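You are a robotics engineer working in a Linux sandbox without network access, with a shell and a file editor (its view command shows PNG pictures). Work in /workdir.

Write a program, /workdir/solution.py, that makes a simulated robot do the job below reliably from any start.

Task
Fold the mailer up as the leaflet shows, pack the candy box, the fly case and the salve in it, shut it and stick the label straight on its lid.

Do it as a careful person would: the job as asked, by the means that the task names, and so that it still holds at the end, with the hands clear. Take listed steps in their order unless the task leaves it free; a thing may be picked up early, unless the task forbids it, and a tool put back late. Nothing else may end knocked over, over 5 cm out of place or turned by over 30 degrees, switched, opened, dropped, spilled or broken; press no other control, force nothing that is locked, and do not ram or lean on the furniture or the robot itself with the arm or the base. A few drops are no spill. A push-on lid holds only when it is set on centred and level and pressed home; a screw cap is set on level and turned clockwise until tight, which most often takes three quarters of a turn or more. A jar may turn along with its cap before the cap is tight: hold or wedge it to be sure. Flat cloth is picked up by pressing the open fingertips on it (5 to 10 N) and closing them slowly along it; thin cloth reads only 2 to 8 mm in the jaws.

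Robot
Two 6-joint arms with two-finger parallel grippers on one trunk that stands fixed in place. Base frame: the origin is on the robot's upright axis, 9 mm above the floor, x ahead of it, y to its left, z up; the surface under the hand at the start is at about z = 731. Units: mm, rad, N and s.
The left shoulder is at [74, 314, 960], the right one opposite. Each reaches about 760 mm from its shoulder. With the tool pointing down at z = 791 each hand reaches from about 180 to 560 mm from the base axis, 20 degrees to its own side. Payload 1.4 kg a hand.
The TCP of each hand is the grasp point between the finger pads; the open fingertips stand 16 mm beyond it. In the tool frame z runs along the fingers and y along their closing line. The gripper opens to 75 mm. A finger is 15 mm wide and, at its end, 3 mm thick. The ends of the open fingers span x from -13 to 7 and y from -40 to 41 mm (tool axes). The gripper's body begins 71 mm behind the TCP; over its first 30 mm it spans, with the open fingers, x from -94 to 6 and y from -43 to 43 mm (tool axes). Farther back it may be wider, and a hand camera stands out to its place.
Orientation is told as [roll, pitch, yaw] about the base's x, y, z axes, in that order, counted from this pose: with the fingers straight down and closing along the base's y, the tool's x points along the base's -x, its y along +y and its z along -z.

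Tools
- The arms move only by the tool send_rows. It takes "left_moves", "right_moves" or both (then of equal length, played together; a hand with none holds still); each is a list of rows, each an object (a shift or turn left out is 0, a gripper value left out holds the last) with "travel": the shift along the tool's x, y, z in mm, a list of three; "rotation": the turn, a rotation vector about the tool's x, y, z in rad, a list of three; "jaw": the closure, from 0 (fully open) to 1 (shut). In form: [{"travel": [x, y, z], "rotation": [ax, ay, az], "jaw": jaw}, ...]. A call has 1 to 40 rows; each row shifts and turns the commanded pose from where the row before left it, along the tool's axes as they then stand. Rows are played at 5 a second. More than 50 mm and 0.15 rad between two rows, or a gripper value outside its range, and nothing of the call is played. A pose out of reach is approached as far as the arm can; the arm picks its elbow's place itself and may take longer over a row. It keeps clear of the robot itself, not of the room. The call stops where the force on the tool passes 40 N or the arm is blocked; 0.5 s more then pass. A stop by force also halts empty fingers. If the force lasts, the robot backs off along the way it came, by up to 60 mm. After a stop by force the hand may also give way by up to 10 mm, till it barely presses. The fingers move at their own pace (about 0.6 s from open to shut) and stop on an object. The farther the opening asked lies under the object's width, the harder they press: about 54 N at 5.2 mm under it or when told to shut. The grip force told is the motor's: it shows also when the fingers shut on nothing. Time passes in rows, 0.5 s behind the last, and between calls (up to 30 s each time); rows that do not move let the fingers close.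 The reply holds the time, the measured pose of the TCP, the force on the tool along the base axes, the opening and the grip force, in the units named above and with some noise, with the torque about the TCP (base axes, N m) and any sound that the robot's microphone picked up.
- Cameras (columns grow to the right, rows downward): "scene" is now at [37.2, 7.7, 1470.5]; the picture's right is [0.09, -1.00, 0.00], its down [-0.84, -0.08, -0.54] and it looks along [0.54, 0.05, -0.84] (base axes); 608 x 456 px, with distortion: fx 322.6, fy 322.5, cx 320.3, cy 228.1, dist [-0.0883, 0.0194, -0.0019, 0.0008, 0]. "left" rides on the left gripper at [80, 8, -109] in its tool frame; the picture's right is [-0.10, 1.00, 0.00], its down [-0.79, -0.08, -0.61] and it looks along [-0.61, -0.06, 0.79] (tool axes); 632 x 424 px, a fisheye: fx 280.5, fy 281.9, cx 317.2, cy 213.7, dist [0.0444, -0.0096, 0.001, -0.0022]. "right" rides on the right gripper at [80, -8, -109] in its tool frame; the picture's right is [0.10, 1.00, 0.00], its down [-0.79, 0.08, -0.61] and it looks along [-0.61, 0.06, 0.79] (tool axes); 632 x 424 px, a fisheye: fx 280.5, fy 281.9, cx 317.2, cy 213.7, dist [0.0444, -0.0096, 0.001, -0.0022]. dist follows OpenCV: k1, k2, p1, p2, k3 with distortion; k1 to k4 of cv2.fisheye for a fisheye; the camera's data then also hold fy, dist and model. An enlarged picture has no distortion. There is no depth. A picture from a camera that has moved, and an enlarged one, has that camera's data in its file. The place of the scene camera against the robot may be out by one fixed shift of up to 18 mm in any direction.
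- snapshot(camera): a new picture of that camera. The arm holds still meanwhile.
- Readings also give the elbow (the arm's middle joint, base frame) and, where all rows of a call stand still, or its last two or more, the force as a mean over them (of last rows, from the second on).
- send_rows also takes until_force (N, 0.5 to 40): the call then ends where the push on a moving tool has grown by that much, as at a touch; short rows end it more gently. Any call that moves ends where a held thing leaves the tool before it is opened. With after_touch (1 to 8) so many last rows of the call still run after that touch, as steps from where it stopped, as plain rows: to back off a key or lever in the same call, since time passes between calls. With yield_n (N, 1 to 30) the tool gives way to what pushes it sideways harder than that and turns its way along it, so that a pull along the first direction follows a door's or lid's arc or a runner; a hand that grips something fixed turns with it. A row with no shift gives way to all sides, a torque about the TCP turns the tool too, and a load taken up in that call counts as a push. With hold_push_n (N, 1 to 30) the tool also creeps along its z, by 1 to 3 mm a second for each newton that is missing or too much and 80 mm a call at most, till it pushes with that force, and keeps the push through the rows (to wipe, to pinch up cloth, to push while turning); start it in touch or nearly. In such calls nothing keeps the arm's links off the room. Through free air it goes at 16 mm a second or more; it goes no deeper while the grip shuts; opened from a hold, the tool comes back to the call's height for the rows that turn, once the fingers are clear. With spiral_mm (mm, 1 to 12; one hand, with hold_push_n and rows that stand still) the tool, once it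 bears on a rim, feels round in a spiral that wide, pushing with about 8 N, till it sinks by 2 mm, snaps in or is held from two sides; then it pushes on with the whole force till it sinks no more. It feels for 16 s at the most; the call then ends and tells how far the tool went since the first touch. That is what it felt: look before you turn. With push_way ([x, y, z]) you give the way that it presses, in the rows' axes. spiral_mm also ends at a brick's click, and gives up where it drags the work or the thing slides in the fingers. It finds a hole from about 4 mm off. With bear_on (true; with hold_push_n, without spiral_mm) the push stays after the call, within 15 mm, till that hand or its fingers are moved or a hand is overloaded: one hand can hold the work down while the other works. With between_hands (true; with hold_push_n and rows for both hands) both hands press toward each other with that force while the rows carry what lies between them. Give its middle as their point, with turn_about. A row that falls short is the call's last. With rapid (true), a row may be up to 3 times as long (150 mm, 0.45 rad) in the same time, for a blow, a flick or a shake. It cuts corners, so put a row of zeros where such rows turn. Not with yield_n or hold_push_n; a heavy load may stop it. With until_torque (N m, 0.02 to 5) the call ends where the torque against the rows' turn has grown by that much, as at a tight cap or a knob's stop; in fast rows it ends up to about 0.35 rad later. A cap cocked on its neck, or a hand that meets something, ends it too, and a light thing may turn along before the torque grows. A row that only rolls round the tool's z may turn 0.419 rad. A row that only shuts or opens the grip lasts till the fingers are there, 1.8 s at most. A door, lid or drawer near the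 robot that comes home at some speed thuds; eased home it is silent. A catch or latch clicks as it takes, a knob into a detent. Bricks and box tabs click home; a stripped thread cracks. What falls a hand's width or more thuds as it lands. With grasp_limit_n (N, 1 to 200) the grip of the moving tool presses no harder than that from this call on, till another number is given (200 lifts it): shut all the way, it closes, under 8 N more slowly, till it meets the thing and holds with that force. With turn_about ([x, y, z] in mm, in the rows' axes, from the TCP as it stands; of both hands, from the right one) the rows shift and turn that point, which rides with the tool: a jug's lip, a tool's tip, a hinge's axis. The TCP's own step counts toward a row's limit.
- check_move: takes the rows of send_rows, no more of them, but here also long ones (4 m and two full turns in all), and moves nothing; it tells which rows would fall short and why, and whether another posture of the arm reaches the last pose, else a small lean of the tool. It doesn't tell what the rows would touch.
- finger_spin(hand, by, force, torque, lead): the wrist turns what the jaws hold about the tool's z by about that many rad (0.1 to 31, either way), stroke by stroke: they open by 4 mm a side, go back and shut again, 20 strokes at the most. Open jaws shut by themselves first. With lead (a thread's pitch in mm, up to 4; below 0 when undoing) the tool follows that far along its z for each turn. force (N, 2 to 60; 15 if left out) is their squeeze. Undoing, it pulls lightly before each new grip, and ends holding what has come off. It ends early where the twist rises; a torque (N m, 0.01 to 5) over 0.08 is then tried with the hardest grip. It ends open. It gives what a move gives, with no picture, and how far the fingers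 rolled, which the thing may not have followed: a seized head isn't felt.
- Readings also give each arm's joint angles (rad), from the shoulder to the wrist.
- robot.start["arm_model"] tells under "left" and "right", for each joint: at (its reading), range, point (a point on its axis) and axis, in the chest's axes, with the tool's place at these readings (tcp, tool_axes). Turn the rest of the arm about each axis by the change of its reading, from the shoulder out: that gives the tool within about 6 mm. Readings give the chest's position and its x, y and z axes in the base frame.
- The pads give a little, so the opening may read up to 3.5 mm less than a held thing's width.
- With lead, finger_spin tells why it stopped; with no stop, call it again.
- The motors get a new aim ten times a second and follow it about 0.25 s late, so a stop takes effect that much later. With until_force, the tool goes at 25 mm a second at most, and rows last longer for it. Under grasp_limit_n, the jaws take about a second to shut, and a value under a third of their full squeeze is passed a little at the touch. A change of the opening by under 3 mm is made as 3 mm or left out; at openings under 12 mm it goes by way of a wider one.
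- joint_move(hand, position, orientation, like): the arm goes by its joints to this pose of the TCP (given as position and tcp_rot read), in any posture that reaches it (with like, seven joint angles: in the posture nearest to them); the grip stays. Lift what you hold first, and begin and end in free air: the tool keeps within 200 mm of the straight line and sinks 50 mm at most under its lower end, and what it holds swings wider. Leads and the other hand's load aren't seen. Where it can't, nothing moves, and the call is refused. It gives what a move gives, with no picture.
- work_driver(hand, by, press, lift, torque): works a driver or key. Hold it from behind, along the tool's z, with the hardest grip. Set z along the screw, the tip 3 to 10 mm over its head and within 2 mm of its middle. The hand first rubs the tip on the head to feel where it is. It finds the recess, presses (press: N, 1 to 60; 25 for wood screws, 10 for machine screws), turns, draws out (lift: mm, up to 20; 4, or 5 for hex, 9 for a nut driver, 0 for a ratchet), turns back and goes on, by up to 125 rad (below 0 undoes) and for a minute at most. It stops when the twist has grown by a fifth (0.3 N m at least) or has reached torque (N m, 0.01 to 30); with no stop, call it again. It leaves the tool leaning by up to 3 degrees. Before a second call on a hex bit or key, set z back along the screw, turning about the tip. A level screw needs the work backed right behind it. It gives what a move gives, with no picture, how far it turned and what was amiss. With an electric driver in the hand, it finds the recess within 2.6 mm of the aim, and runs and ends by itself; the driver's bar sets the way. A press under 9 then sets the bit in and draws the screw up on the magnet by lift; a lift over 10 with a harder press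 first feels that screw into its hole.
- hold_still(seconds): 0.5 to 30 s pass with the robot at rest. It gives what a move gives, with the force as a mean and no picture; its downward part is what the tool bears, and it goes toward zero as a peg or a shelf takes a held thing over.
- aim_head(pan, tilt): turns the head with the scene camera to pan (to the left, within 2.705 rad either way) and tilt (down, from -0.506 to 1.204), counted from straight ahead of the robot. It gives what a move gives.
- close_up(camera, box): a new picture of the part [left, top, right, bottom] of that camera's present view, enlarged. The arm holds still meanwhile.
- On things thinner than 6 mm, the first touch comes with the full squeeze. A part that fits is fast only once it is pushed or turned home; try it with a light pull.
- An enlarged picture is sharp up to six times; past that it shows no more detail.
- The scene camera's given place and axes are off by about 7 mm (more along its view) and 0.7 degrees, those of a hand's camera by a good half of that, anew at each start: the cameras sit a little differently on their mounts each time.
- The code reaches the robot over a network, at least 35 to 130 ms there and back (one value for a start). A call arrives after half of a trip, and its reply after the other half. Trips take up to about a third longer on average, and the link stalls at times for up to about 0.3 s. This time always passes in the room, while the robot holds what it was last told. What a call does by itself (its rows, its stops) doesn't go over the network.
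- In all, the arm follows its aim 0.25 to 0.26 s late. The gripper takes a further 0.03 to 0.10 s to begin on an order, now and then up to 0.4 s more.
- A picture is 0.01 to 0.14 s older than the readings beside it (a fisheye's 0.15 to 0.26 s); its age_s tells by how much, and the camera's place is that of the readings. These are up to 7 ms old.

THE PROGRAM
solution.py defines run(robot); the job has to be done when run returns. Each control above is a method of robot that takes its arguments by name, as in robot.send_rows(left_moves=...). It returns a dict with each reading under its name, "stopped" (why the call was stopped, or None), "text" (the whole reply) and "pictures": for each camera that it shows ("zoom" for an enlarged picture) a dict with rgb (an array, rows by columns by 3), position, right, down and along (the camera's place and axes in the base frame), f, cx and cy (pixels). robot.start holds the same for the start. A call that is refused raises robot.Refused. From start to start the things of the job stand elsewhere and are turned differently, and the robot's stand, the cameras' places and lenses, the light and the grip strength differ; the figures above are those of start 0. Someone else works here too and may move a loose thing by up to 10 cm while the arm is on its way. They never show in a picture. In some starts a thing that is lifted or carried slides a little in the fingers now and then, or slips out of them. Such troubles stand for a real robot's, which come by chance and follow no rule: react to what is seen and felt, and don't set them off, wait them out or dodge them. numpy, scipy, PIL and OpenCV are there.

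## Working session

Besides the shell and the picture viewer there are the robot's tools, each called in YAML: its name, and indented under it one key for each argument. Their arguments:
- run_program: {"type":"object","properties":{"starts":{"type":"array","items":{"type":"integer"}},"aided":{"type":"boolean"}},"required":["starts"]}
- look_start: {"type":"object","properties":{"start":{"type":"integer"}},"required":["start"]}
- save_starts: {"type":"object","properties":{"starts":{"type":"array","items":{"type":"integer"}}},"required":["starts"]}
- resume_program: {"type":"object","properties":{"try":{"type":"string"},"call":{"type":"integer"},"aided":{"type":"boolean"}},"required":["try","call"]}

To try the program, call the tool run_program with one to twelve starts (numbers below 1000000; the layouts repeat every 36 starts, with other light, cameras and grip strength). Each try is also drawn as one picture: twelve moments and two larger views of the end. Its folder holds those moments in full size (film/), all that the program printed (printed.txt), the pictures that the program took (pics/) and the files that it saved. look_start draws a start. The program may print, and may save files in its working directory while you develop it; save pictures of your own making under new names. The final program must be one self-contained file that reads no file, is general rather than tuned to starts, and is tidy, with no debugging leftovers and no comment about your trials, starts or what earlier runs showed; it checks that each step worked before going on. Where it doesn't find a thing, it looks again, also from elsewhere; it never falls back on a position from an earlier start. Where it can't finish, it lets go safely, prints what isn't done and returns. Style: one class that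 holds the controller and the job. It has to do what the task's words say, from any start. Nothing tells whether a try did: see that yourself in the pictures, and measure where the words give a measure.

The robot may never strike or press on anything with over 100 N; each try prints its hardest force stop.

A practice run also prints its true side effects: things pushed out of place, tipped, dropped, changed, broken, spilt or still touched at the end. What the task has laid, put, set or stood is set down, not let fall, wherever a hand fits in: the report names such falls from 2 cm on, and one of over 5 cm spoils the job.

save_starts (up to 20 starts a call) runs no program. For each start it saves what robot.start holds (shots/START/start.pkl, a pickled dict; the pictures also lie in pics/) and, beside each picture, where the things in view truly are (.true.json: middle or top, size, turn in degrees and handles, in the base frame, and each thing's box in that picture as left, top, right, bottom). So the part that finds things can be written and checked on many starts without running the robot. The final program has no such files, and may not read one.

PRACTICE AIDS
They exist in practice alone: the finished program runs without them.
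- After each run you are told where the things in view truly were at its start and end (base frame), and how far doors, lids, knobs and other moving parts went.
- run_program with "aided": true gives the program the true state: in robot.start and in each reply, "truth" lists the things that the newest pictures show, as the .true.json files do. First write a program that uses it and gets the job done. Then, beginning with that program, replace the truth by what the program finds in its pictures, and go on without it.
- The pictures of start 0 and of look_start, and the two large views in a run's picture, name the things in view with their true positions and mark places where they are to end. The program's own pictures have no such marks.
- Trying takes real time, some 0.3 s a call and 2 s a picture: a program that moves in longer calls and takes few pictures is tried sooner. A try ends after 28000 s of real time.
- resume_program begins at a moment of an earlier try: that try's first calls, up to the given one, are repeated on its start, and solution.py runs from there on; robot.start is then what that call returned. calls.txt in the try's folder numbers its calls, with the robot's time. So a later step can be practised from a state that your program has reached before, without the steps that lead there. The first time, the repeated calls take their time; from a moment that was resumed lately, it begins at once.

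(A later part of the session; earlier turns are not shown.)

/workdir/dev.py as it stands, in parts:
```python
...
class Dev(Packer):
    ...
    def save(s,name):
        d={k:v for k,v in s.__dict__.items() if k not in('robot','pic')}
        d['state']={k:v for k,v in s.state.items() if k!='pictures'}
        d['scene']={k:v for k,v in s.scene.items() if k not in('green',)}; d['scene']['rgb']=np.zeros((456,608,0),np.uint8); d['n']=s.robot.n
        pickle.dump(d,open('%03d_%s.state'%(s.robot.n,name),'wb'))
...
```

```bash
cd /workdir && sed -n 640,975p solution.py
```

```text
FOR_LEFT = (np.array([(102, 217, 194, 13), (65, 303, 149, 20), (63, 275, 128, 20), (80, 130, 110, 10),
                      (-60, -115, 95, 15), (55, 95, 0, 0), (55, -95, 0, 0), (-55, -95, 0, 0), (55, -130, 90, 0),
                      (-195, -100, 100, 20)]), (425, -20), 4)
# The things to pack: the width across the grip, and where each is to lie in the mailer.
GOODS = {"candy box": (48, (12, -26, 1.5)), "salve": (49, (12, 43, 1.5)), "fly case": (36, (10, 0, 18.5))}


def lean(yaw=0.0, left=0.0, ahead=0.0):
    """Tool axes: fingers down, turned by yaw, then swung to point to the left and ahead (degrees)."""
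    return turn([1, 0, 0], left) @ turn([0, 1, 0], -ahead) @ turn(UP, yaw) @ DOWN


def heading(T):
    return float(np.degrees(np.arctan2(T[1, 0], T[0, 0])))


def apart(A, B):
    """The longest way that a point of the flat blank has to go from one frame to the other."""
    return np.linalg.norm(put(A, RIM) - put(B, RIM), axis=1).max()


def shortfall(lacks):
    """One measure for several demands, each of which lacks so many mm (or is met, below zero)."""
    return np.linalg.norm(np.maximum(lacks, 0), axis=0)


def steps(a, b, step=15):
    return np.linspace(a, b, 2 + int(abs(b - a) / step))[1:]


def polar(hinge, angle, r, off=0.0):
    """(outward, up) of a point r along a flap at this angle, off behind its inner face."""
    c, s = np.cos(np.radians(angle)), np.sin(np.radians(angle))
    return hinge + r * c + off * s, 1.5 + r * s - off * c


def rolled(outer, angle, r, off=0.0):
    """A point r along a side's inner wall that stands at this angle on the raised outer wall, off behind it."""
    return np.array([0, *np.add(polar(93.3, outer, 62), polar(0, angle, r, off))]) - (0, 0, 3)


def row(start, end):
    step = inv(start) @ end
    return {"travel": step[:3, 3].tolist(), "rotation": rotvec(step).tolist()}


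def rows_needed(start, end, travel, rotation):
    step = inv(start) @ end
    return 1 + int(max(np.linalg.norm(step[:3, 3]) / travel, np.linalg.norm(rotvec(step)) / rotation))


def pushing(arm, q, push):
    """The pose to command for an arm that is held at the motor angles q to push with this force."""
    give = forward(arm, q)[1][:3].T @ push / 1000 / STIFFNESS
    return forward(arm, np.clip(q + give, *arm["range"].T))[0]


def setback(start, end, mm, rad):
    """The motion that takes a row's end back to where it fell short by so much."""
    step = inv(start) @ end
    whole = np.linalg.norm(step[:3, 3]) + 100 * np.linalg.norm(rotvec(step)) + 1e-6
    return between(end, start, min((mm + 100 * rad) / whole, 1)) @ inv(end)


def drawn_back(pose, distance):
    """The tool's frame, moved off half upward and half along the fingers, but never away from the robot."""
    x, y, z = UP - pose[:3, 2]
    return frame(distance * unit([min(x, 0), y, z])) @ pose


class Packer:
    """Leads the two soft arms and does the job with them. A step that cannot be done raises RuntimeError."""

    def __init__(self, robot):
        self.robot = robot
        self.state = robot.start
        self.arm = {h: arm_model(robot.start, h) for h in HANDS}
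        self.sent = {h: self.reading(h) for h in HANDS}
        self.lag = dict.fromkeys(HANDS, FRICTION_LAG)
        self.stay()
        self.adrift = True
        self.clicks = 0
        self.level = self.box = self.work = np.eye(4)
        self.scene = self.table = self.leaflet = self.feeder = None
        self.folds = dict.fromkeys(NAMES[1:], 0.0)
        self.locked = set()
        self.packing, self.packed = False, []

    # The arms

    def reading(self, hand):
        R = Rot.from_euler("xyz", self.state[hand + "_tcp_rot"]).as_matrix()
        return frame(self.state[hand + "_position"], R @ DOWN)

    def motors(self, hand):
        return inverse(self.arm[hand], self.reading(hand), np.array(self.state[hand + "_joint angles"])[JOINTS])[0]

    def tool(self, hand):
        push = -np.array(self.state[hand + "_wrist_force"]) * self.push[hand].any()
        return true_tool(self.arm[hand], self.motors(hand), push)

    def opening(self, hand):
        return self.state[hand + "_gripper_width"]

    def solve(self, hand, goal, q, push=None):
        """Motor angles that bring the real tool to goal, and the miss in mm."""
        arm = self.arm[hand]
        for _ in range(4):
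            before = q
            q, miss = inverse(arm, goal @ inv(true_tool(arm, q, push)) @ forward(arm, q)[0], q)
            if np.abs(q - before).max() < 0.02:
                break
        return q, miss

    def reaches(self, hand, path, pushes=(0, 0, 0)):
        """Whether the robot would take the hand through these frames, pushing so, without falling short."""
        q, aims = self.q[hand], [self.sent[hand]]
        for goal, push in zip(path, np.broadcast_to(pushes, (len(path), 3))):
            before, q = q, self.solve(hand, goal, q, push)[0]
            aims.append(pushing(self.arm[hand], q + self.lag[hand] * np.sign(q - before), push))
        reply = self.robot.check_move(**{hand + "_moves": list(map(row, aims, aims[1:]))})
        return "every row is in reach" in reply["text"]

    def move(self, paths, speed=150, jaw=None, push=None, rest=0, **options):
        """Lead the hands along their lists of frames, together. push: the forces (work frame) to end each leg with."""
        paths = {h: p if isinstance(p, list) else [p] for h, p in paths.items()}
        jaw, push = jaw or {}, push or {}
        legs = max([len(p) for p in paths.values()] + [1])
        for h in [*jaw, *push]:
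            paths.setdefault(h, [self.goal[h]] * legs)
        forces = {h: np.broadcast_to(push.get(h, (0, 0, 0)), (legs, 3)) @ self.work[:3, :3].T for h in paths}
        plan = {h: [] for h in paths}
        for leg in range(legs):
            count = max(rows_needed(self.goal[h], paths[h][leg], speed / 5, min(0.13, speed / 400)) for h in paths)
            for h, path in paths.items():
                first, force = self.goal[h], self.push[h]
                for t in np.arange(1, count + 1) / count:
                    self.goal[h] = between(first, path[leg], t)
                    self.push[h] = force + t * (forces[h][leg] - force)
                    q = self.solve(h, self.goal[h], self.q[h], self.push[h])[0]
                    self.way[h] = np.clip(self.way[h] + (q - self.q[h]) / 0.003, -1, 1)
                    self.trim[h] *= np.exp(-np.abs(q - self.q[h]) / 0.05)
                    self.q[h] = q
                    plan[h].append(self.aim(h))
        self.play(plan, jaw, rest, **options)

    def aim(self, hand):
        """The pose to command so that the motors come to self.q, against friction and the wanted push."""
        q = self.q[hand] + self.lag[hand] * self.way[hand] + self.trim[hand]
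        return pushing(self.arm[hand], q, self.push[hand])

    def play(self, plan, jaw, rest=0, **options):
        """Send the rows that lead through the planned poses; go on after a slip or a row that falls a little short."""
        count = len(next(iter(plan.values()))) + rest
        poses = [{**self.sent, **{h: way[min(k, len(way) - 1)] for h, way in plan.items()}} for k in range(count)]
        hands, breaks, lost = list(plan), 0, 0.0
        while poses:
            rows, trail = {h: [] for h in hands}, [(0, self.sent)]
            for index, aims in enumerate(poses):
                for left in range(max(rows_needed(self.sent[h], aims[h], 49, 0.148) for h in hands), 0, -1):
                    before, self.sent = self.sent, {h: between(self.sent[h], aims[h], 1 / left) for h in HANDS}
                    trail.append((index, self.sent))
                    for h in hands:
                        rows[h].append(row(before[h], self.sent[h]))
            for h, opening in jaw.items():
                rows[h][0]["jaw"] = float(np.clip(1 - opening / 75, 0, 1))
            try:
                self.state = self.robot.send_rows(**{h + "_moves": r[:40] for h, r in rows.items()}, **options)
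            except self.robot.Refused as refusal:
                self.state = {**self.state, "stopped": str(refusal), "text": ""}
            self.clicks += "heard: click" in self.state["text"]
            stop = self.state["stopped"] or ""
            why = stop or "\n".join(re.findall(r".*out of reach.*", self.state["text"]))
            played = min(int(re.search(r"row (\d+)|$", why).group(1) or 40), len(trail) - 1)
            index, self.sent = trail[played]
            # The robot goes on from where a row has fallen short, and so does the rest of this move.
            for h, mm, rad in re.findall(r"(left|right) hand .*short by ([\d.]+) mm and ([\d.]+)", why):
                shift = setback(trail[played - 1][1][h], self.sent[h], float(mm), float(rad))
                for aims in [self.sent, self.goal, *poses]:
                    aims[h] = shift @ aims[h]
                self.q[h] = self.solve(h, self.goal[h], self.q[h], self.push[h])[0]
                lost += float(mm)
            if stop:
                self.sent = {h: self.reading(h) for h in HANDS}
            if why:
                self.adrift, hands, breaks = True, HANDS, breaks + 1
                if breaks > 40 or lost > 45 or stop and "left the tool" not in stop:
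                    self.stay()
                    raise RuntimeError("a move was cut short: " + why)
            poses = poses[index + (not stop):]

    def stay(self):
        """Drop what was planned, and go on from where the arms are."""
        self.q = {h: self.motors(h) for h in HANDS}
        self.goal = {h: true_tool(self.arm[h], self.q[h]) for h in HANDS}
        self.way, self.trim, self.push = ({h: np.zeros(n) for h in HANDS} for n in (6, 6, 3))

    def settle(self, hand):
        """Take out what friction has left between the goal and the tool, in free air."""
        for _ in range(4):
            if np.linalg.norm(self.tool(hand)[:3, 3] - self.goal[hand][:3, 3]) < 1.2:
                return
            gap = self.q[hand] - self.motors(hand)
            back = (gap * self.way[hand] < 0) & (np.abs(gap) > 0.0015)
            self.trim[hand] = np.where(back, 0, self.trim[hand] + 0.8 * gap)
            self.way[hand] = np.where(back, 0.8 * np.sign(gap), self.way[hand])
            self.play({hand: [self.aim(hand)]}, {})

    def by_joints(self, hand, pose, q):
        """Let the robot take the arm to a commanded pose by its joints, in the posture nearest to q."""
        angles = Rot.from_matrix(pose[:3, :3] @ DOWN).as_euler("xyz")
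        self.state = self.robot.joint_move(hand=hand, position=pose[:3, 3].tolist(), orientation=angles.tolist(),
                                           like=np.insert(q, 2, 0).tolist())
        self.sent[hand] = pose

    def anchor(self):
        """A stop leaves the commanded poses unknown; in free air, a move by the joints fixes them again."""
        for h in HANDS if self.adrift else ():
            self.by_joints(h, self.aim(h), self.q[h])
        self.adrift = False

    def wait(self, seconds):
        self.state = self.robot.hold_still(seconds=seconds)
        self.clicks += "heard: click" in self.state["text"]

    def let_go(self):
        """Break off: open the jaws a little, and wide on the way up, as springy card would cling to them."""
        for _ in range(3):
            with suppress(RuntimeError):
                self.move({}, jaw={h: self.opening(h) + 25 for h in HANDS}, grasp_limit_n=200)
                self.move({h: frame(15 * UP) @ self.goal[h] for h in HANDS}, 20, dict.fromkeys(HANDS, 75), rest=3)
                self.withdraw()
                return
        for h in HANDS:
            self.by_joints(h, PARK[h], self.solve(h, PARK[h], ELBOW_UP)[0])
        self.stay()

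    def way_home(self, hand):
        """Frames from the work up to the parking place: straight, or by the joints where the wrist would jam."""
        clear = drawn_back(self.goal[hand], max(self.box[2, 3] + 120 - self.goal[hand][2, 3], 20))
        way = [between(clear, PARK[hand], t) for t in steps(0, 1, 0.11)]
        first = q = self.solve(hand, clear, self.q[hand])[0]
        for pose in way:
            q, miss = self.solve(hand, pose, q)
            if miss > 15:
                home = self.solve(hand, PARK[hand], ELBOW_UP)[0]
                way = [true_tool(self.arm[hand], first + t * (home - first)) for t in steps(0, 1, 0.11)]
                break
        return [frame(10 * UP) @ self.goal[hand], clear, *way]

    def withdraw(self, *hands):
        """Take the hands off the work and out of the head's view."""
        away = [h for h in hands or HANDS if not np.allclose(self.goal[h], PARK[h], atol=0.01)]
        if away:
            self.move({h: self.way_home(h) for h in away}, 220)

    def pose(self, hand, point, tilt=(0, 0, 0), tip=END):
        """The tool's frame with its point tip at a point of the work frame; tilt is yaw, inward and ahead.

        All three are written for the left hand and mirrored for the right."""
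        s = SIDE[hand]
        return (self.work @ frame(np.multiply(point, [1, s, 1]), lean(-s * tilt[0], -s * tilt[1], tilt[2]))
                @ frame(np.multiply(tip, [-1, -s, -1])))

    def tip(self, hand, tip=END):
        """Where a point of the tool really is, in the terms of pose."""
        mirror = [1, SIDE[hand], 1]
        return put(inv(self.work) @ self.tool(hand), np.multiply(tip, mirror)) * mirror

    def go(self, hand, points, tilt=(0, 0, 0), tip=END, speed=120, push=(0, 0, 0), jaw=None, rest=0, **options):
        """Lead one hand through these points, in the terms of pose."""
        points = np.atleast_2d(points)
        poses = [self.pose(hand, p, t, tip) for p, t in zip(points, np.broadcast_to(tilt, points.shape))]
        self.move({hand: poses}, speed, None if jaw is None else {hand: jaw},
                  {hand: np.multiply(push, [1, SIDE[hand], 1])}, rest, **options)

    def come(self, hand, points, tilt=(0, 0, 0), tip=END, jaw=0):
        """Come in fast to the first point, and more slowly through the others."""
        tilts = np.broadcast_to(tilt, np.shape(points))
        self.go(hand, points[0], tilts[0], tip, 220, jaw=jaw)
        self.go(hand, points[1:], tilts[1:], tip)

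    def press(self, hand, x, y, tilt, force=20):
        """Come down on the card and pin it to the table with the fingertips."""
        above = (x, y, 0) + 110 * unit(UP - lean(0, -tilt[1], tilt[2])[:, 2])
        self.come(hand, [above, (x, y, 30), (x, y, 15)], tilt)
        self.pin(hand, x, y, tilt, force)

    def pin(self, hand, x, y, tilt, force=20):
        pushes = np.outer([0, 4, force / 2, force], -UP)
        self.go(hand, [(x, y, z) for z in (5, 1.5, 1.5, 1.5)], tilt, speed=25, push=pushes)

    def hold(self, hand, force=17):
        self.press(hand, -8, 33, (0, 17, 22), force)

    def sweep(self, hand, place, angles, tilt, force=0.0, speed=70, rest=0):
        """Lead the fingertips through place(angle) at tilt(angle), pushing along their way."""
        ahead = np.sign(angles[-1] - angles[0])
        pushes = [force * unit(place(a + ahead) - place(a)) for a in angles]
        self.go(hand, [place(a) for a in angles], [tilt(a) for a in angles], END, speed, pushes, rest=rest)

    def give(self, hand, way):
        """How many mm a newton pushes the tool back along this way of the work frame."""
        way = self.work[:3, :3] @ np.multiply(way, [1, SIDE[hand], 1])
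        lever = forward(self.arm[hand], self.q[hand])[1][:3].T @ way
        return float(np.sum(lever**2 / STIFFNESS)) / 1000

    def rub(self, tracks, tilts):
        """Set the fingertips on something that lies on the table, and draw it along their tracks of points."""
        def poses(k, *heights):
            return {h: [self.pose(h, track[k] + z * UP, tilts[h]) for z in heights] for h, track in tracks.items()}
        forces, last = dict.fromkeys(tracks, 3.0), len(next(iter(tracks.values()))) - 1
        self.move(poses(0, 110, 14), 200, dict.fromkeys(tracks, 0))
        self.move(poses(0, 0), 25, push=dict.fromkeys(tracks, -3 * UP))
        for k in [*range(1, last + 1), last]:
            ways = {h: unit(track[k] - track[k - 1] + 1e-6) for h, track in tracks.items()}
            self.move(poses(k, 0), 60, push={h: forces[h] * ways[h] * [1, SIDE[h], 1] - 3 * UP for h in tracks})
            for h, track in tracks.items():
                forces[h] = np.clip(forces[h] + (track[k] - self.tip(h)) @ ways[h] / self.give(h, ways[h]), 0, 7)
        self.move(poses(last, 4, 60), 150)

    def bend(self, hand, place, angles, tilt, force=3.0, most=9.0, way=None):
        """Lead the fingertips through place(angle) step by step, pushing as hard as it takes to keep up."""
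        least = 0.7 * force
        for angle in angles:
            along = unit(way(angle) if way else place(angle + 1) - place(angle))
            for _ in range(4):
                self.go(hand, place(angle), tilt(angle), END, 70, force * along)
                lag, before = (place(angle) - self.tip(hand)) @ along, force
                force = np.clip(force + 0.8 * lag / self.give(hand, along), least, most)
                if lag < (3 if angle == angles[-1] else 5) or before == most:
                    break

    # Seeing

    def look(self, point, radius):
```

```bash
cd /workdir && sed -n 975,1452p solution.py
```

```text
    def look(self, point, radius):
        """An enlarged picture of the head's camera round a point; pic["T"] maps the world into it."""
        P = put(self.scene["T"], point)
        u, v = project(self.scene, P)
        half = max(radius * self.scene["f"] / P[2], 38)
        height, width = self.scene["rgb"].shape[:2]
        box = np.clip([u - half * 4 / 3, v - half, u + half * 4 / 3, v + half], 0, [width, height] * 2)
        pic = dict(self.robot.close_up(camera="scene", box=[int(b) for b in box])["pictures"]["zoom"])
        pic["T"] = inv(self.level @ camera_frame(pic))
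        return pic

    def overview(self):
        self.scene = dict(self.robot.snapshot(camera="scene")["pictures"]["scene"])
        self.scene["T"] = inv(self.level @ camera_frame(self.scene))
        return self.scene

    def find_blank(self):
        """Find the flat blank. As it lies level, it also tells how the head's camera really sits."""
        self.move({h: [frame([240, self.goal[h][1, 3], 1000], DOWN), PARK[h]] for h in HANDS}, 220)
        self.anchor()
        for pan, tilt in ((0.08, 1.05), (0.3, 0.9), (-0.2, 0.9)):
            self.state = self.robot.aim_head(pan=pan, tilt=tilt)
            T = self.overview()["T"]
            rough = inv(T) @ match_outline(self.scene, T @ frame([420, 0, 741]), range(0, 360, 5), 300)
            pic = self.look(put(rough, [50, 0, 0]), 240)
            T, good, _ = fit_outline(pic, pic["T"] @ rough)
            if good > 100:
                box = inv(pic["T"]) @ T
                self.box = frame(box[:3, 3], turn(UP, heading(box)))
                self.level = self.box @ inv(box)
                self.scene["T"] = self.scene["T"] @ inv(self.level)
                return
        raise RuntimeError("the flat mailer is not to be seen")

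    def find_room(self):
        self.table = find_table(self.overview(), put(self.box, MIDDLE))
        self.leaflet = find_leaflet(self.scene, self.table)

    def survey(self, expected):
        """Measure where the mailer is and how its panels stand; expected holds the folds that should have changed."""
        spreads = {name: max(abs(angle - self.folds[name]) + 30, 45) for name, angle in expected.items()}
        flat = {name: 0.0 for name, angle in self.folds.items() if abs(angle) < 8}
        spreads = {"base": 0, **dict.fromkeys(flat, 2), **dict.fromkeys(self.locked, 0.5), **spreads}
        spreads = np.array([spreads.get(name, 20.0) for name in NAMES])
        # The step may also have changed nothing, but that takes more evidence.
        guesses = {(0, *{**self.folds, **flat, **change}.values(), 0, 0): doubt
                   for change, doubt in (({}, 8), (expected, 0))}
        # While the back wall is low, the lid's weight may tip the base up.
        backs = self.folds["back"], expected.get("back", 0)
        tips = range(0, 29, 4) if backs[0] < 33 and max(backs) > 5 else [0]
        for shift, swing, enough in ((40, 12, 0.7), (150, 50, 0.7), (260, 60, 0.55)):
            pic = self.look(put(self.box, (25, 0, 50)), shift + (90 if "right top" in self.locked else 145))
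            T = pic["T"] @ self.box
            fits = [(doubt, *fit_shape(pic, T @ across(51.5, -tip), np.array(guess), spreads, shift, swing))
                    for tip in tips for guess, doubt in guesses.items()]
            shape, found = max(fits, key=lambda fit: fit[1] - fit[0])[2:]
            if found > enough:
                self.box = self.work = self.box @ frame([*shape[-2:], 0], turn(UP, shape[0]))
                self.folds = dict(zip(NAMES[1:], shape[1:-2]))
                return
        raise RuntimeError("the mailer is not to be seen as it should be")

    def calibrate(self, hand):
        """Find the arm's errors from views of the flat blank through the hand's own camera."""
        arm, views, pics, lags = self.arm[hand], [], [], []
        self.work = frame(put(self.box, MIDDLE))
        for tilt, place in VIEWS:
            goal = self.pose(hand, place, tilt, (0, 0, 0))
            back = unit((arm["point"][0] - goal[:3, 3]) * [1, 1, 0])
            goals = (frame(nearer * back) @ goal for nearer in (0, 40, -40, 80, -80, 120, -120, 160, -160))
            goal = next((g for g in goals if self.room(hand, g) > 15 and self.reaches(hand, [g])), None)
            if goal is None:
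                continue
            with suppress(RuntimeError):
                self.move({hand: goal}, 220, rest=1)
            if self.adrift:
                self.withdraw()
                self.anchor()
                continue
            lags.append(self.lag[hand] + (self.q[hand] - self.motors(hand)) * self.way[hand])
            pic = dict(self.robot.snapshot(camera=hand)["pictures"][hand])
            pic["mount"] = inv(self.reading(hand)) @ camera_frame(pic)
            pics.append(pic)
            rough = match_outline(pic, inv(camera_frame(pic)) @ self.box, range(-9, 10, 3), 60)
            T, good, found = fit_outline(pic, rough)
            if good > 70 and good > 0.85 * found:
                views.append((self.motors(hand), self.box @ inv(T)))
        self.withdraw()
        if len(views) < 5:
            return False
        self.lag[hand] = np.median(lags, 0)
        mount = between(pics[0]["mount"], pics[-1]["mount"], 0.5)
        tips = find_fingertips(pics, put(inv(mount), FINGERTIPS))

        def miss(x):
            e = x.reshape(5, 6) * ERROR_SPREAD
            K = mount @ small(e[4])
            out = [x * 0.6, (project(pics[0], put(inv(K), FINGERTIPS)) - tips).ravel() * 1.5]
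            for q, C in views:
                E = K @ inv(C) @ true_tool(arm, q, error=e)
                out += [E[:3, 3], rotvec(E) * 200]
            return np.concatenate(out)
        fit = least_squares(miss, np.zeros(30), loss="soft_l1", f_scale=1.5, max_nfev=25)
        arm["error"] = fit.x.reshape(5, 6) * ERROR_SPREAD
        arm["mount"] = mount @ small(arm["error"][4])
        self.goal[hand] = true_tool(arm, self.q[hand])
        before = self.box
        self.survey({})
        return fit.fun[34:].std() < 2 and apart(before, self.box) < 4

    def recentre(self):
        """Shift the world, which the head's camera has set, to where the two arms have it."""
        point = self.box[:3, 3]
        shift = frame(point - np.mean([put(small(arm["error"][0]), point) for arm in self.arm.values()], 0))
        self.level, self.box = shift @ self.level, shift @ self.box
        for h in HANDS:
            self.arm[h]["error"][0, :3] += shift[:3, 3]
            self.goal[h] = shift @ self.goal[h]

    def hand_view(self, hand):
        pic = dict(self.robot.snapshot(camera=hand)["pictures"][hand])
        pic["T"] = inv(self.tool(hand) @ self.arm[hand]["mount"])
        return pic

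    def patch_near(self, pic, name, point, half, lift=0.0, slack=14):
        plane = frame([*point[:2], self.box[2, 3] + PATCHES[name][1] + lift])
        return find_patch(pic, name, plane, (half, half), slack)

    def find(self, name):
        """Where a thing lies: as the head sees it, or else as a hand does from several places above the table."""
        hand = "right" if name == "label" else "left"
        middle = put(inv(self.table), self.leaflet[:3, 3])[1] + (-430 if name == "label" else 70)
        area = self.table @ frame([200, middle, PATCHES[name][1]]), (260, 260 if name == "label" else 400)
        rough = find_patch(self.overview(), name, *area, 20)
        found = None if rough is None else self.patch_near(self.look(rough[:3, 3], 80), name, rough[:3, 3], 80)
        for x, y in ((230, 400), (330, 500), (380, 280), (330, 100)):
            if found is not None:
                break
            self.move({hand: frame([x, SIDE[hand] * y, 1000], DOWN)}, 220, {hand: 75}, rest=1)
            found = find_patch(self.hand_view(hand), name, *area)
        if found is None:
            raise RuntimeError(f"the {name} is not to be seen")
        return found

    def inset(self, points):
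        """How far these points lie inside the table, which reaches at least as far back as the leaflet."""
        x = put(inv(self.table), points)[..., 0]
        return np.minimum(x, put(inv(self.table) @ self.leaflet, (130, 0, 0))[0] - x)

    def obstacles(self, robot=True, mailer=True):
        """The blocks that the arms keep clear of: each one's frame, half sizes and height."""
        blocks = []
        if robot:
            blocks += [(frame([0, 0, 875]), (160, 450), 0)]
            blocks += [(frame(arm["point"][0] * [1, 1, 0]), (50, 50), 1060) for arm in self.arm.values()]
        if self.leaflet is not None:
            blocks += [(self.leaflet @ frame([65, 210, 0]), (65 - top / 5, 210), top + 60) for top in (0, 60, 120, 190)]
        if self.feeder is not None:
            blocks += [(self.feeder @ frame([34, 0, 0]), (72, 60), 3)]
        if mailer and self.packing:
            lid = self.box @ frame([54, 0, 0])
            blocks += [(self.box, (55, 95), 60), (lid, (4, 130), 160), (lid, (4, 80), 212)]
        return blocks

    def clearance(self, balls, **which):
        gaps = []
        for T, halves, top in self.obstacles(**which):
            P = put(inv(T), balls[..., :3])
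            P[..., :2] = np.abs(P[..., :2])
            beyond = P - (*halves, top)
            gaps.append(np.linalg.norm(np.maximum(beyond, 0), axis=-1) + np.minimum(beyond.max(-1), 0) - balls[..., 3])
        return np.min(gaps, (0, -1))

    def room(self, hand, pose):
        """How far the arm, fingertips aside, clears the obstacles at this pose; below zero where it falls short."""
        q, miss = self.solve(hand, pose, ELBOW_UP)
        balls = arm_balls(self.arm[hand], q)
        balls = balls[np.linalg.norm(balls[:, :3] - pose[:3, 3], axis=1) > 35]
        return -50 - miss if miss > 1 else self.clearance(balls)

    # Folding the body

    def achieve(self, panel, least, expected, step, *arguments, tries=5):
        """Repeat a step, with a fresh look after each go, until a panel stands at this angle at least."""
        while self.angle(panel) < least:
            if not tries:
                raise RuntimeError(f"the mailer's {panel} stays at {self.angle(panel):.0f} degrees")
            tries -= 1
            self.attempt(expected, step, *arguments)

    def attempt(self, expected, step, *arguments):
        """Do a step, clear the hands and see what has come of it; expected holds the folds that it is to change."""
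        self.work = self.box
        try:
            step(*arguments)
            self.withdraw()
        except RuntimeError:
            self.let_go()
        self.anchor()
        self.survey(expected)

    def angle(self, panel):
        """A panel's fold; for an inner wall, the sum of the two folds above the outer wall."""
        return self.folds[panel] + (self.folds[panel.replace("inner", "top")] if "inner" in panel else 0)

    def on_inner(self, hand, r, off=0.0):
        outer = self.folds[hand + " outer"]
        return rolled(outer, outer + self.angle(hand + " inner"), r, off)

    def raise_inner(self, hand):
        """Lift a side's flat inner wall by rubbing up along its edge, then fold it over so that it stays upright."""
        hinge, length = 151.3, 62.2
        if self.folds["back"] > 50:
            self.hold(OTHER[hand])
        else:
            self.press(OTHER[hand], 0, 0, (60, 40, 5))
        self.go(hand, (-25, 220, 120), speed=220, jaw=0)
        if self.angle(hand + " inner") < 20:
            edge, angles = hinge + length, [10, 22, 36, 50]
            self.go(hand, [(-25, edge + 5, 25), (-25, edge + 4.5, 6)], tip=FLAT_END, speed=80)
            self.go(hand, (-25, edge + 3.5, -0.5), tip=FLAT_END, speed=20, push=(0, 0, -1))
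            self.go(hand, (-25, edge, -0.5), tip=FLAT_END, speed=6, push=(0, -7, 0))
            path = [(-25, *polar(hinge, a, length, 2)) for a in angles]
            push = [(0, *np.subtract(polar(0, a, -6.5, -min(2.5, a / 6)), (0, 1.5))) for a in angles]
            self.go(hand, path, np.outer(angles, (0, -0.2, 0)), FLAT_END, 50, push, rest=8)
            self.go(hand, [(-25, *polar(hinge, 50, length + d, 2)) for d in (0, 20)], (0, -10, 0), FLAT_END, 60)
        angles = steps(70, 130)
        path = [(hinge + length + 8, 25), (hinge + length + 5, 5)]
        path += [(y, max(z - 16, 5)) for y, z in (polar(hinge, a, length, 3) for a in (20, 35, 50, 65))]
        path += [polar(hinge, a, length - 13, 3) for a in angles]
        push = [(0, 0, 0)] * 3 + [(0, -1.25, 0)] * 3 + [2.5 * turn([1, 0, 0], a)[:, 2] for a in angles]
        self.go(hand, [(-10, y, z) for y, z in path], (0, 0, 24), FLAT_END, 70, push, rest=17)
        self.go(hand, (-25, 190, 100), (0, 0, 24))

    def crease_wall(self, end):
        """Pin the front (-1) or back (1) wall and tip the base up by the raised inner wall, to start that crease."""
        grip = self.on_inner("left", 34) + (-17, -2, 0)
        pin, leans, most = ((80, 40, 5), (-8, -15, -22, -29), 55) if end < 0 else ((90, 40, 10), (50, 43, 36, 29), 48)

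        def place(a):
            return put(across(51.5 * end, -a), grip)

        def tilt(a):
            return 0, 0, first - end * a

        def ease(ahead):
            tipped = self.pose("left", place(most) + (25 * end, 0, 0), (0, 0, ahead - end * most))
            return min(20, self.room("left", self.pose("left", grip, (0, 0, ahead))), self.room("left", tipped))
        first = max(leans, key=ease)
        self.press("right", 72 * end, 0, pin)
        self.come("left", [grip + (-10, 20, 90), grip], tilt(0), jaw=55)
        self.go("left", grip, tilt(0), jaw=0, rest=3)
        self.sweep("left", place, steps(0, most, 8), tilt, 4, 60, 15)
        self.go("left", place(0.45 * most), tilt(0.45 * most), speed=60)
        self.go("right", [(72 * end, 0, 4), (55 * end, 10, 70)], pin, speed=60)
        self.go("left", [grip + 10 * UP, grip], [tilt(8), tilt(0)], speed=60)
        self.go("left", grip, tilt(0), jaw=50, rest=1)

    def bend_front(self):
        """Fold the front wall far over, so that it springs back to upright."""
        def wall(a):
            (x1, z1), (x2, z2), t = polar(51.5, a, 57.5, 8), polar(51.5, a, 44, 5), np.clip((a - 55) / 25, 0, 1)
            return (1 - t) * np.array([-x1, 62, max(z1 - 12, 9)]) + t * np.array([-x2, 62, z2])

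        def way(a):
            return turn([0, 1, 0], max(a, 55))[:, 2]
        tilt = (90, 25, 15)
        self.press("left", 28, 0, (25, 25, 8))
        self.come("right", [(-115, 90, 100), (-120, 62, 30), (-118, 62, 9)], tilt)
        self.bend("right", wall, steps(20, 80), lambda a: tilt, way=way)
        self.bend("right", wall, steps(80, 152), lambda a: tilt, 5, 12, way)
        self.wait(8)
        self.go("right", [wall(a) for a in steps(150, 60)] + [(-95, 62, 100)], tilt)

    @staticmethod
    def behind_lid(a, x=228, y=55):
        return put(across(51.5, a), (x, y, -np.interp(a, [20, 120], [22, 6])))

    @staticmethod
    def lid_tilt(a):
        return 0, 45, np.interp(a, [20, 60, 140], [32, 28, 0])

    def reach_behind_lid(self, hand):
        a = max(self.folds["back"] - 10, 15)
        place, tilt = self.behind_lid(a), self.lid_tilt(a)
        steep = 0, np.interp(a, [15, 28], [25, 45]), tilt[2]
        way = [(min(place[0], 60), 170, place[2] + 70), place + (0, 45, 40), place + (0, 45, 0), place]
        self.come(hand, way, [tilt, steep, steep, tilt])
        return a

    def leave_lid(self, hand, a, down_to):
        self.sweep(hand, self.behind_lid, steps(a, down_to), self.lid_tilt, speed=110)
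        self.go(hand, self.behind_lid(down_to) + (0, 110, 30), self.lid_tilt(down_to))

    def lift_back(self):
        """Level the base, which the lid's weight may have tipped, and fold the back wall up by the lid."""
        self.come("left", [(22, 25, 110), (28, 0, 30), (24, 3, 10)], (25, 25, 8))
        self.pin("left", 0, 20, (5, 8, 26))
        self.bend("right", self.behind_lid, steps(self.reach_behind_lid("right"), 81), self.lid_tilt, 1.5, 4)
        self.wait(3)
        self.leave_lid("right", 81, 36)

    def bend_back(self):
        """Fold the back wall far over; the last of it by a push on the wall itself, which spares the lid's crease."""
        grip, tilt, xs = self.on_inner("left", 34) + (-15, 0, 0), (0, 30, 5), np.array([190, 160, 130, 112, 100])
        self.come("left", [grip + (-25, 25, 90), grip], (0, 15, 20), jaw=50)
        self.go("left", grip, (0, 15, 20), jaw=0, rest=3)
        self.bend("right", self.behind_lid, steps(self.reach_behind_lid("right"), 136), self.lid_tilt, 1.5, 3)
        self.go("right", [self.behind_lid(134, x, 50) for x in xs], tilt, END, 50, np.outer(-320 / (xs - 51.5), UP))
        on_wall = partial(self.behind_lid, x=100, y=50)
        self.bend("right", on_wall, [142, 150], lambda a: tilt, 7, 12, lambda a: (-0.3, 0, -1))
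        self.wait(8)
        self.go("right", [self.behind_lid(134, x, 50) for x in (100, 130, 170, 228)], tilt, speed=80)
        self.leave_lid("right", 134, 78)
        self.go("left", grip, (0, 15, 20), jaw=50, rest=1)

    def fold_ear(self, hand, end):
        """Sweep the front (-1) or back (1) ear in, and far enough beyond for it to stay."""
        def arc(e):
            c, s = np.cos(np.radians(e)), np.sin(np.radians(e))
            return np.array([end * (53 - 37 * s + 5 * c), 90 + 37 * c + 10 * s, np.interp(e, [20, 70], [11, 20])])

        def tilt(e):
            if end > 0:
                return 120, np.interp(e, [0, 90], [35, 25]), np.interp(e, [0, 90], [27, 22])
            swung = np.interp(e, [50, 120], [1, 0]) if self.locked else 0
            return 90 + 38 * swung, 32 - 5 * swung, np.interp(e, [50, 110], [20, 3])
        wall = "back" if end > 0 else "front"
        ear, sag = self.folds[f"{hand} {wall} ear"], max(0.5 * (84 - self.folds[wall]), 0)
        self.hold(OTHER[hand])
        if end > 0 and ear < -20:
            # An ear that points backward hides behind the wing, and is first fetched out from the side.
            behind = np.array([69 + sag - 46 * np.sin(np.radians(ear)), arc(ear)[1] + 2, 30])
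            self.come(hand, behind + [(-10, 80, 80), (0, 35, 30), (0, 0, 0)], FETCH_TILT)
            self.bend(hand, lambda e: arc(e) + 19 * UP, steps(ear, 28), lambda e: FETCH_TILT, 1, 4)
            self.go(hand, (40, 170, 100), FETCH_TILT)
            ear = -8
        out = max(-0.8 * ear, 0) + sag
        if end > 0:
            way_in = [(20, 170, 120), (72 + out, 160, 75), (82 + out, 128, 11)]
            way_out = [(6, 75, 24), (-2, 110, 30), (0, 125, 75)]
        else:
            way_in = [(-95 - out, 160, 110), (-75 - out, 128, 11)]
            way_out = [(-6, 75, 24), (0, 75, 80), (0, 135, 95)]
        self.come(hand, way_in, np.add(tilt(0), (0, 0, 0.6 * out * (end > 0))))
        self.bend(hand, arc, [0, 20, 40, 60], tilt, 1, 5)
        self.bend(hand, arc, np.linspace(83, 152 if self.locked else 155 + 4 * end, 4), tilt, 1.5, 5)
        self.wait(4)
        self.go(hand, way_out, tilt(150))

    def nudge_walls(self, hand):
        """Push the front and back walls upright again, as folding the ears leans them outward."""
        self.press(OTHER[hand], -14, 33, (0, 17, 22), 14)
        self.reach_behind_lid(hand)
        self.go(hand, [self.behind_lid(a, 236, 58) for a in (82, 93)], (0, 45, 24), speed=60, push=(-0.7, 0, 0), rest=3)
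        self.leave_lid(hand, 93, 78)
        tilt = (90, 35, 20)
        self.go(hand, (-40, 160, 170), tilt)
        self.go(hand, [(-80, 80, 100), (-76, 72, 42)], tilt)
        self.go(hand, (-53, 72, 42), tilt, speed=40, push=(2, 0, 0), rest=3)
        self.go(hand, [(-72, 72, 42), (-80, 100, 130)], tilt)

    def pull_side(self, hand):
        """Pull the outer wall upright by the inner one and hold it there, so that it stays half up."""
        grip, outer = self.on_inner(hand, 38), self.folds[hand + " outer"]
        self.hold(OTHER[hand], 12)
        self.come(hand, [grip + (-30, 25, 90), grip], (0, 15, 20), jaw=50)
        self.go(hand, grip, (0, 15, 20), jaw=0, rest=3)
        self.bend(hand, lambda a: rolled(a, min(75 + a / 3, 90), 38), steps(outer, 94, 20),
                  lambda a: (0, max(15 - a / 3, 0), 22), 3, 5)
        self.wait(4)
        self.go(hand, rolled(55, 80, 38), (0, 10, 22))
        self.go(hand, rolled(55, 80, 38), (0, 10, 22), jaw=30)
        self.go(hand, rolled(55, 80, 80), (0, 15, 25))

    def roll_side(self, hand):
        """With the open jaws astride the side, roll its inner wall over the ears and squeeze the two walls together."""
        start = self.on_inner(hand, 40, 14)
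        self.hold(OTHER[hand], 12)
        self.come(hand, [start + (0, 20, 55), start], (0, 15, 28), (0, -27, TIP), 54)
        for outer, inner, r, jaw, inward in ROLL:
            self.go(hand, rolled(outer, outer + inner, r, 4), (0, inward, 28), (0, -jaw / 2, TIP), 50, jaw=jaw)
        self.go(hand, (0, 89.5, 18), (0, 0, 28), speed=30, jaw=0, rest=12)
        self.go(hand, [(0, 85, 20), (0, 80, 45), (0, 90, 80), (0, 150, 110)], (0, 5, 28), speed=60, jaw=75)

    def crease_top(self, hand):
        """Push the arched side upright by its ridge and press the ridge flat, which starts its second crease."""
        def ridge(outer, r=63):
            return np.array([0, *polar(93.3, outer + 4, r)]) - 1.5 * UP
        outer = self.folds[hand + " outer"]
        self.hold(OTHER[hand], 12)
        self.come(hand, [ridge(outer - 5, 140), ridge(outer, 75)], (90, 35, 20))
        self.settle(hand)
        self.go(hand, ridge(outer), (90, 35, 20), speed=30, push=(0, -1, -1.5))
        self.go(hand, [ridge(a) for a in np.linspace(outer, 90, 4)[1:]], [(90, inward, 20) for inward in (32, 26, 20)],
                speed=30, push=[(0, -2.5, -2), (0, -2.5, -3), (0, -3, -4)])
        self.go(hand, (0, 89, 60), (90, 15, 20), speed=30, push=(0, -2, -10))
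        self.withdraw(OTHER[hand])
        self.go(hand, (0, 89, 60), (90, -5, 20), speed=30, push=(0, -2.5, -15), rest=35)
        self.go(hand, [(0, 89, 61), (0, 105, 75), (0, 150, 110)], (90, 5, 20), speed=50)

    def seat_tab(self, hand):
        """Roll the side shut again and stroke it down between the fingers, till its tab finds the slot."""
        outer, tilt = self.folds[hand + " outer"], (0, 0, 28)
        self.hold(OTHER[hand], 8)
        way_in = [(-10, *polar(93.3, outer + 8, 120, 14)), (0, *polar(93.3, outer, 56, 11))]
        way_up = [(0, *polar(93.3, a, 47, 2)) for a in steps(outer, 92)]
        self.come(hand, way_in, (0, 30, 28), (0, 30, TIP), 60)
        self.go(hand, way_up, (0, 30, 28), (0, 30, TIP), 50, (0, -2, 0))
        for z, jaw, inward in ((47, 50, 12), (35, 46, 5), (25, 36, 0), (22, 22, 0)):
            self.go(hand, (0, 92, z), (0, inward, 28), (0, jaw / 2, TIP), 40, jaw=jaw)
        self.go(hand, (0, 90, 32), tilt, speed=30, jaw=14, rest=2)
        for _ in range(3):
            self.go(hand, (0, 90, 40), tilt, speed=30, jaw=14)
            self.go(hand, (0, 90, 40), tilt, jaw=10, rest=3)
            self.go(hand, (0, 90, 14), tilt, speed=20, push=(0, 0, -3), rest=3)
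            self.go(hand, (0, 90, 14), tilt, jaw=16, rest=3)
            self.go(hand, (0, 90, 40), tilt, speed=30)
            self.go(hand, (0, 90, 40), tilt, jaw=0, rest=5, grasp_limit_n=3)
            for force in (4, 8, 12, 16):
                if not self.clicks and self.tip(hand)[2] > 28:
                    self.go(hand, (0, 90, self.tip(hand)[2] - 4), tilt, speed=30, push=(0, 0, -force), rest=2)
            self.go(hand, (0, 90, self.tip(hand)[2]), tilt, speed=30, push=(0, 0, -1), rest=1)
            self.go(hand, (0, 90, self.tip(hand)[2]), tilt, jaw=15, rest=2, grasp_limit_n=200)
            if self.clicks:
                break
        self.go(hand, (0, 88, 30), tilt, jaw=70, rest=3)
        self.go(hand, [(0, 88, 80), (0, 120, 110)], tilt)

    def press_top(self, hand, most):
        """Press a rolled side home from above."""
        self.come(hand, [(0, 120, 120), (0, 89, 72)], (90, 0, 20))
        self.settle(hand)
        for force in (2, *steps(2, most, 6)):
            self.go(hand, (0, 89, 60), (90, 0, 20), speed=30, push=(0, 0, -force), rest=2)
        self.go(hand, [(0, 89, 65), (0, 89, 90)], (90, 0, 20))

    def fold_side(self, hand):
        outer, top, inner = (f"{hand} {wall}" for wall in ("outer", "top", "inner"))
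        self.achieve(inner, 50, {inner: 68}, self.raise_inner, hand)
        for end, ear in ((1, hand + " back ear"), (-1, hand + " front ear")):
            self.achieve(ear, 75, {ear: 90}, self.fold_ear, hand, end)
        if self.locked:
            self.place_box(FOR_RIGHT)
        else:
            self.attempt({}, self.nudge_walls, hand)
        self.achieve(outer, 35, {outer: 52, inner: 25}, self.pull_side, hand)
        self.clicks = 0
        self.achieve(inner, 68, {outer: 52, top: 32, inner: 74}, self.roll_side, hand)
        for count, force in enumerate((14, 22, 22, 25, 25, 25)):
            if self.folds[outer] < 80:
                if min(self.folds["front"], self.folds["back"]) < 84:
                    self.attempt({}, self.nudge_walls, hand)
                self.attempt({outer: 52, top: 50, inner: 68}, self.crease_top, hand)
            if self.folds[outer] < 80 or count > 1:
                self.clicks = 0
                self.attempt({outer: 90, top: 85, inner: 94}, self.seat_tab, hand)
            if self.folds[outer] > 80:
                self.attempt({outer: 90, top: 87, inner: 92}, self.press_top, hand, force)
                if self.clicks and self.folds[outer] > 80:
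                    shut = ["front", "back", outer, top, inner, hand + " back ear", hand + " front ear"]
                    self.folds.update(dict.fromkeys(shut, 89.5))
                    self.locked.update(shut)
                    return
        raise RuntimeError(f"the tab of the mailer's {hand} side does not click")

    def fold_walls(self):
        self.achieve("left inner", 50, {"left inner": 68}, self.raise_inner, "left")
        self.achieve("front", 15, {"front": 25}, self.crease_wall, -1)
        self.achieve("back", 13, {"back": 20}, self.crease_wall, 1)
        front, back = ({wall: 87, f"left {wall} ear": -10, f"right {wall} ear": -10} for wall in ("front", "back"))
        self.achieve("front", 60, front, self.bend_front)
        self.achieve("back", 30, {"back": 39}, self.lift_back)
        self.achieve("front", 82, front, self.bend_front)
        self.achieve("back", 83, back, self.bend_back)

    # Making room
```

```bash
cd /workdir && python3 - <<'E'
from PIL import Image, ImageDraw
import glob
fs=sorted(glob.glob('runs/118_start1355/pics/*zoom.png'))[-12:]
W=Image.new('RGB',(4*456,3*342))
for i,f in enumerate(fs):
    im=Image.open(f).convert('RGB').resize((456,342)); ImageDraw.Draw(im).text((4,4),f.split('/')[-1]); W.paste(im,(i%4*456,i//4*342))
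W.save('a.png')
E
sed -n 330,395p runs/118_start1355/calls.txt | tr '\n' ';'
```

```text
330 559.2 s close_up;331 562.3 s send_rows;332 564.0 s send_rows;333 565.8 s send_rows;334 569.0 s send_rows;335 570.3 s send_rows;336 571.1 s send_rows;337 572.0 s send_rows;338 572.8 s send_rows;339 573.8 s send_rows;340 576.2 s send_rows;341 577.2 s send_rows;342 581.0 s send_rows;343 589.7 s send_rows;344 592.5 s send_rows;345 597.6 s send_rows;346 597.7 s close_up;347 601.2 s send_rows;348 603.0 s send_rows;349 604.8 s send_rows;350 607.0 s send_rows;351 608.2 s send_rows;352 610.2 s send_rows;353 611.7 s send_rows;354 612.7 s send_rows;355 613.7 s send_rows;356 615.0 s send_rows;357 617.1 s send_rows;358 618.2 s send_rows;359 620.3 s send_rows;360 622.9 s send_rows;361 624.3 s send_rows;362 625.9 s send_rows;363 627.7 s send_rows;364 628.9 s send_rows;365 630.3 s send_rows;366 631.6 s send_rows;367 632.8 s send_rows;368 634.2 s send_rows;369 635.6 s send_rows;370 638.2 s send_rows;371 639.6 s send_rows;372 641.2 s send_rows;373 643.5 s send_rows;374 645.0 s send_rows;375 646.2 s send_rows;376 647.4 s send_rows;377 649.1 s send_rows;378 650.5 s send_rows;379 652.1 s send_rows;380 655.8 s send_rows;381 655.9 s close_up;382 660.0 s send_rows;383 661.2 s send_rows;384 662.0 s send_rows;385 662.9 s send_rows;386 663.7 s send_rows;387 664.5 s send_rows;388 665.9 s send_rows;389 667.1 s send_rows;390 668.3 s send_rows;391 669.5 s send_rows;392 670.9 s send_rows;393 676.0 s send_rows;394 676.1 s close_up;395 679.9 s send_rows;
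```

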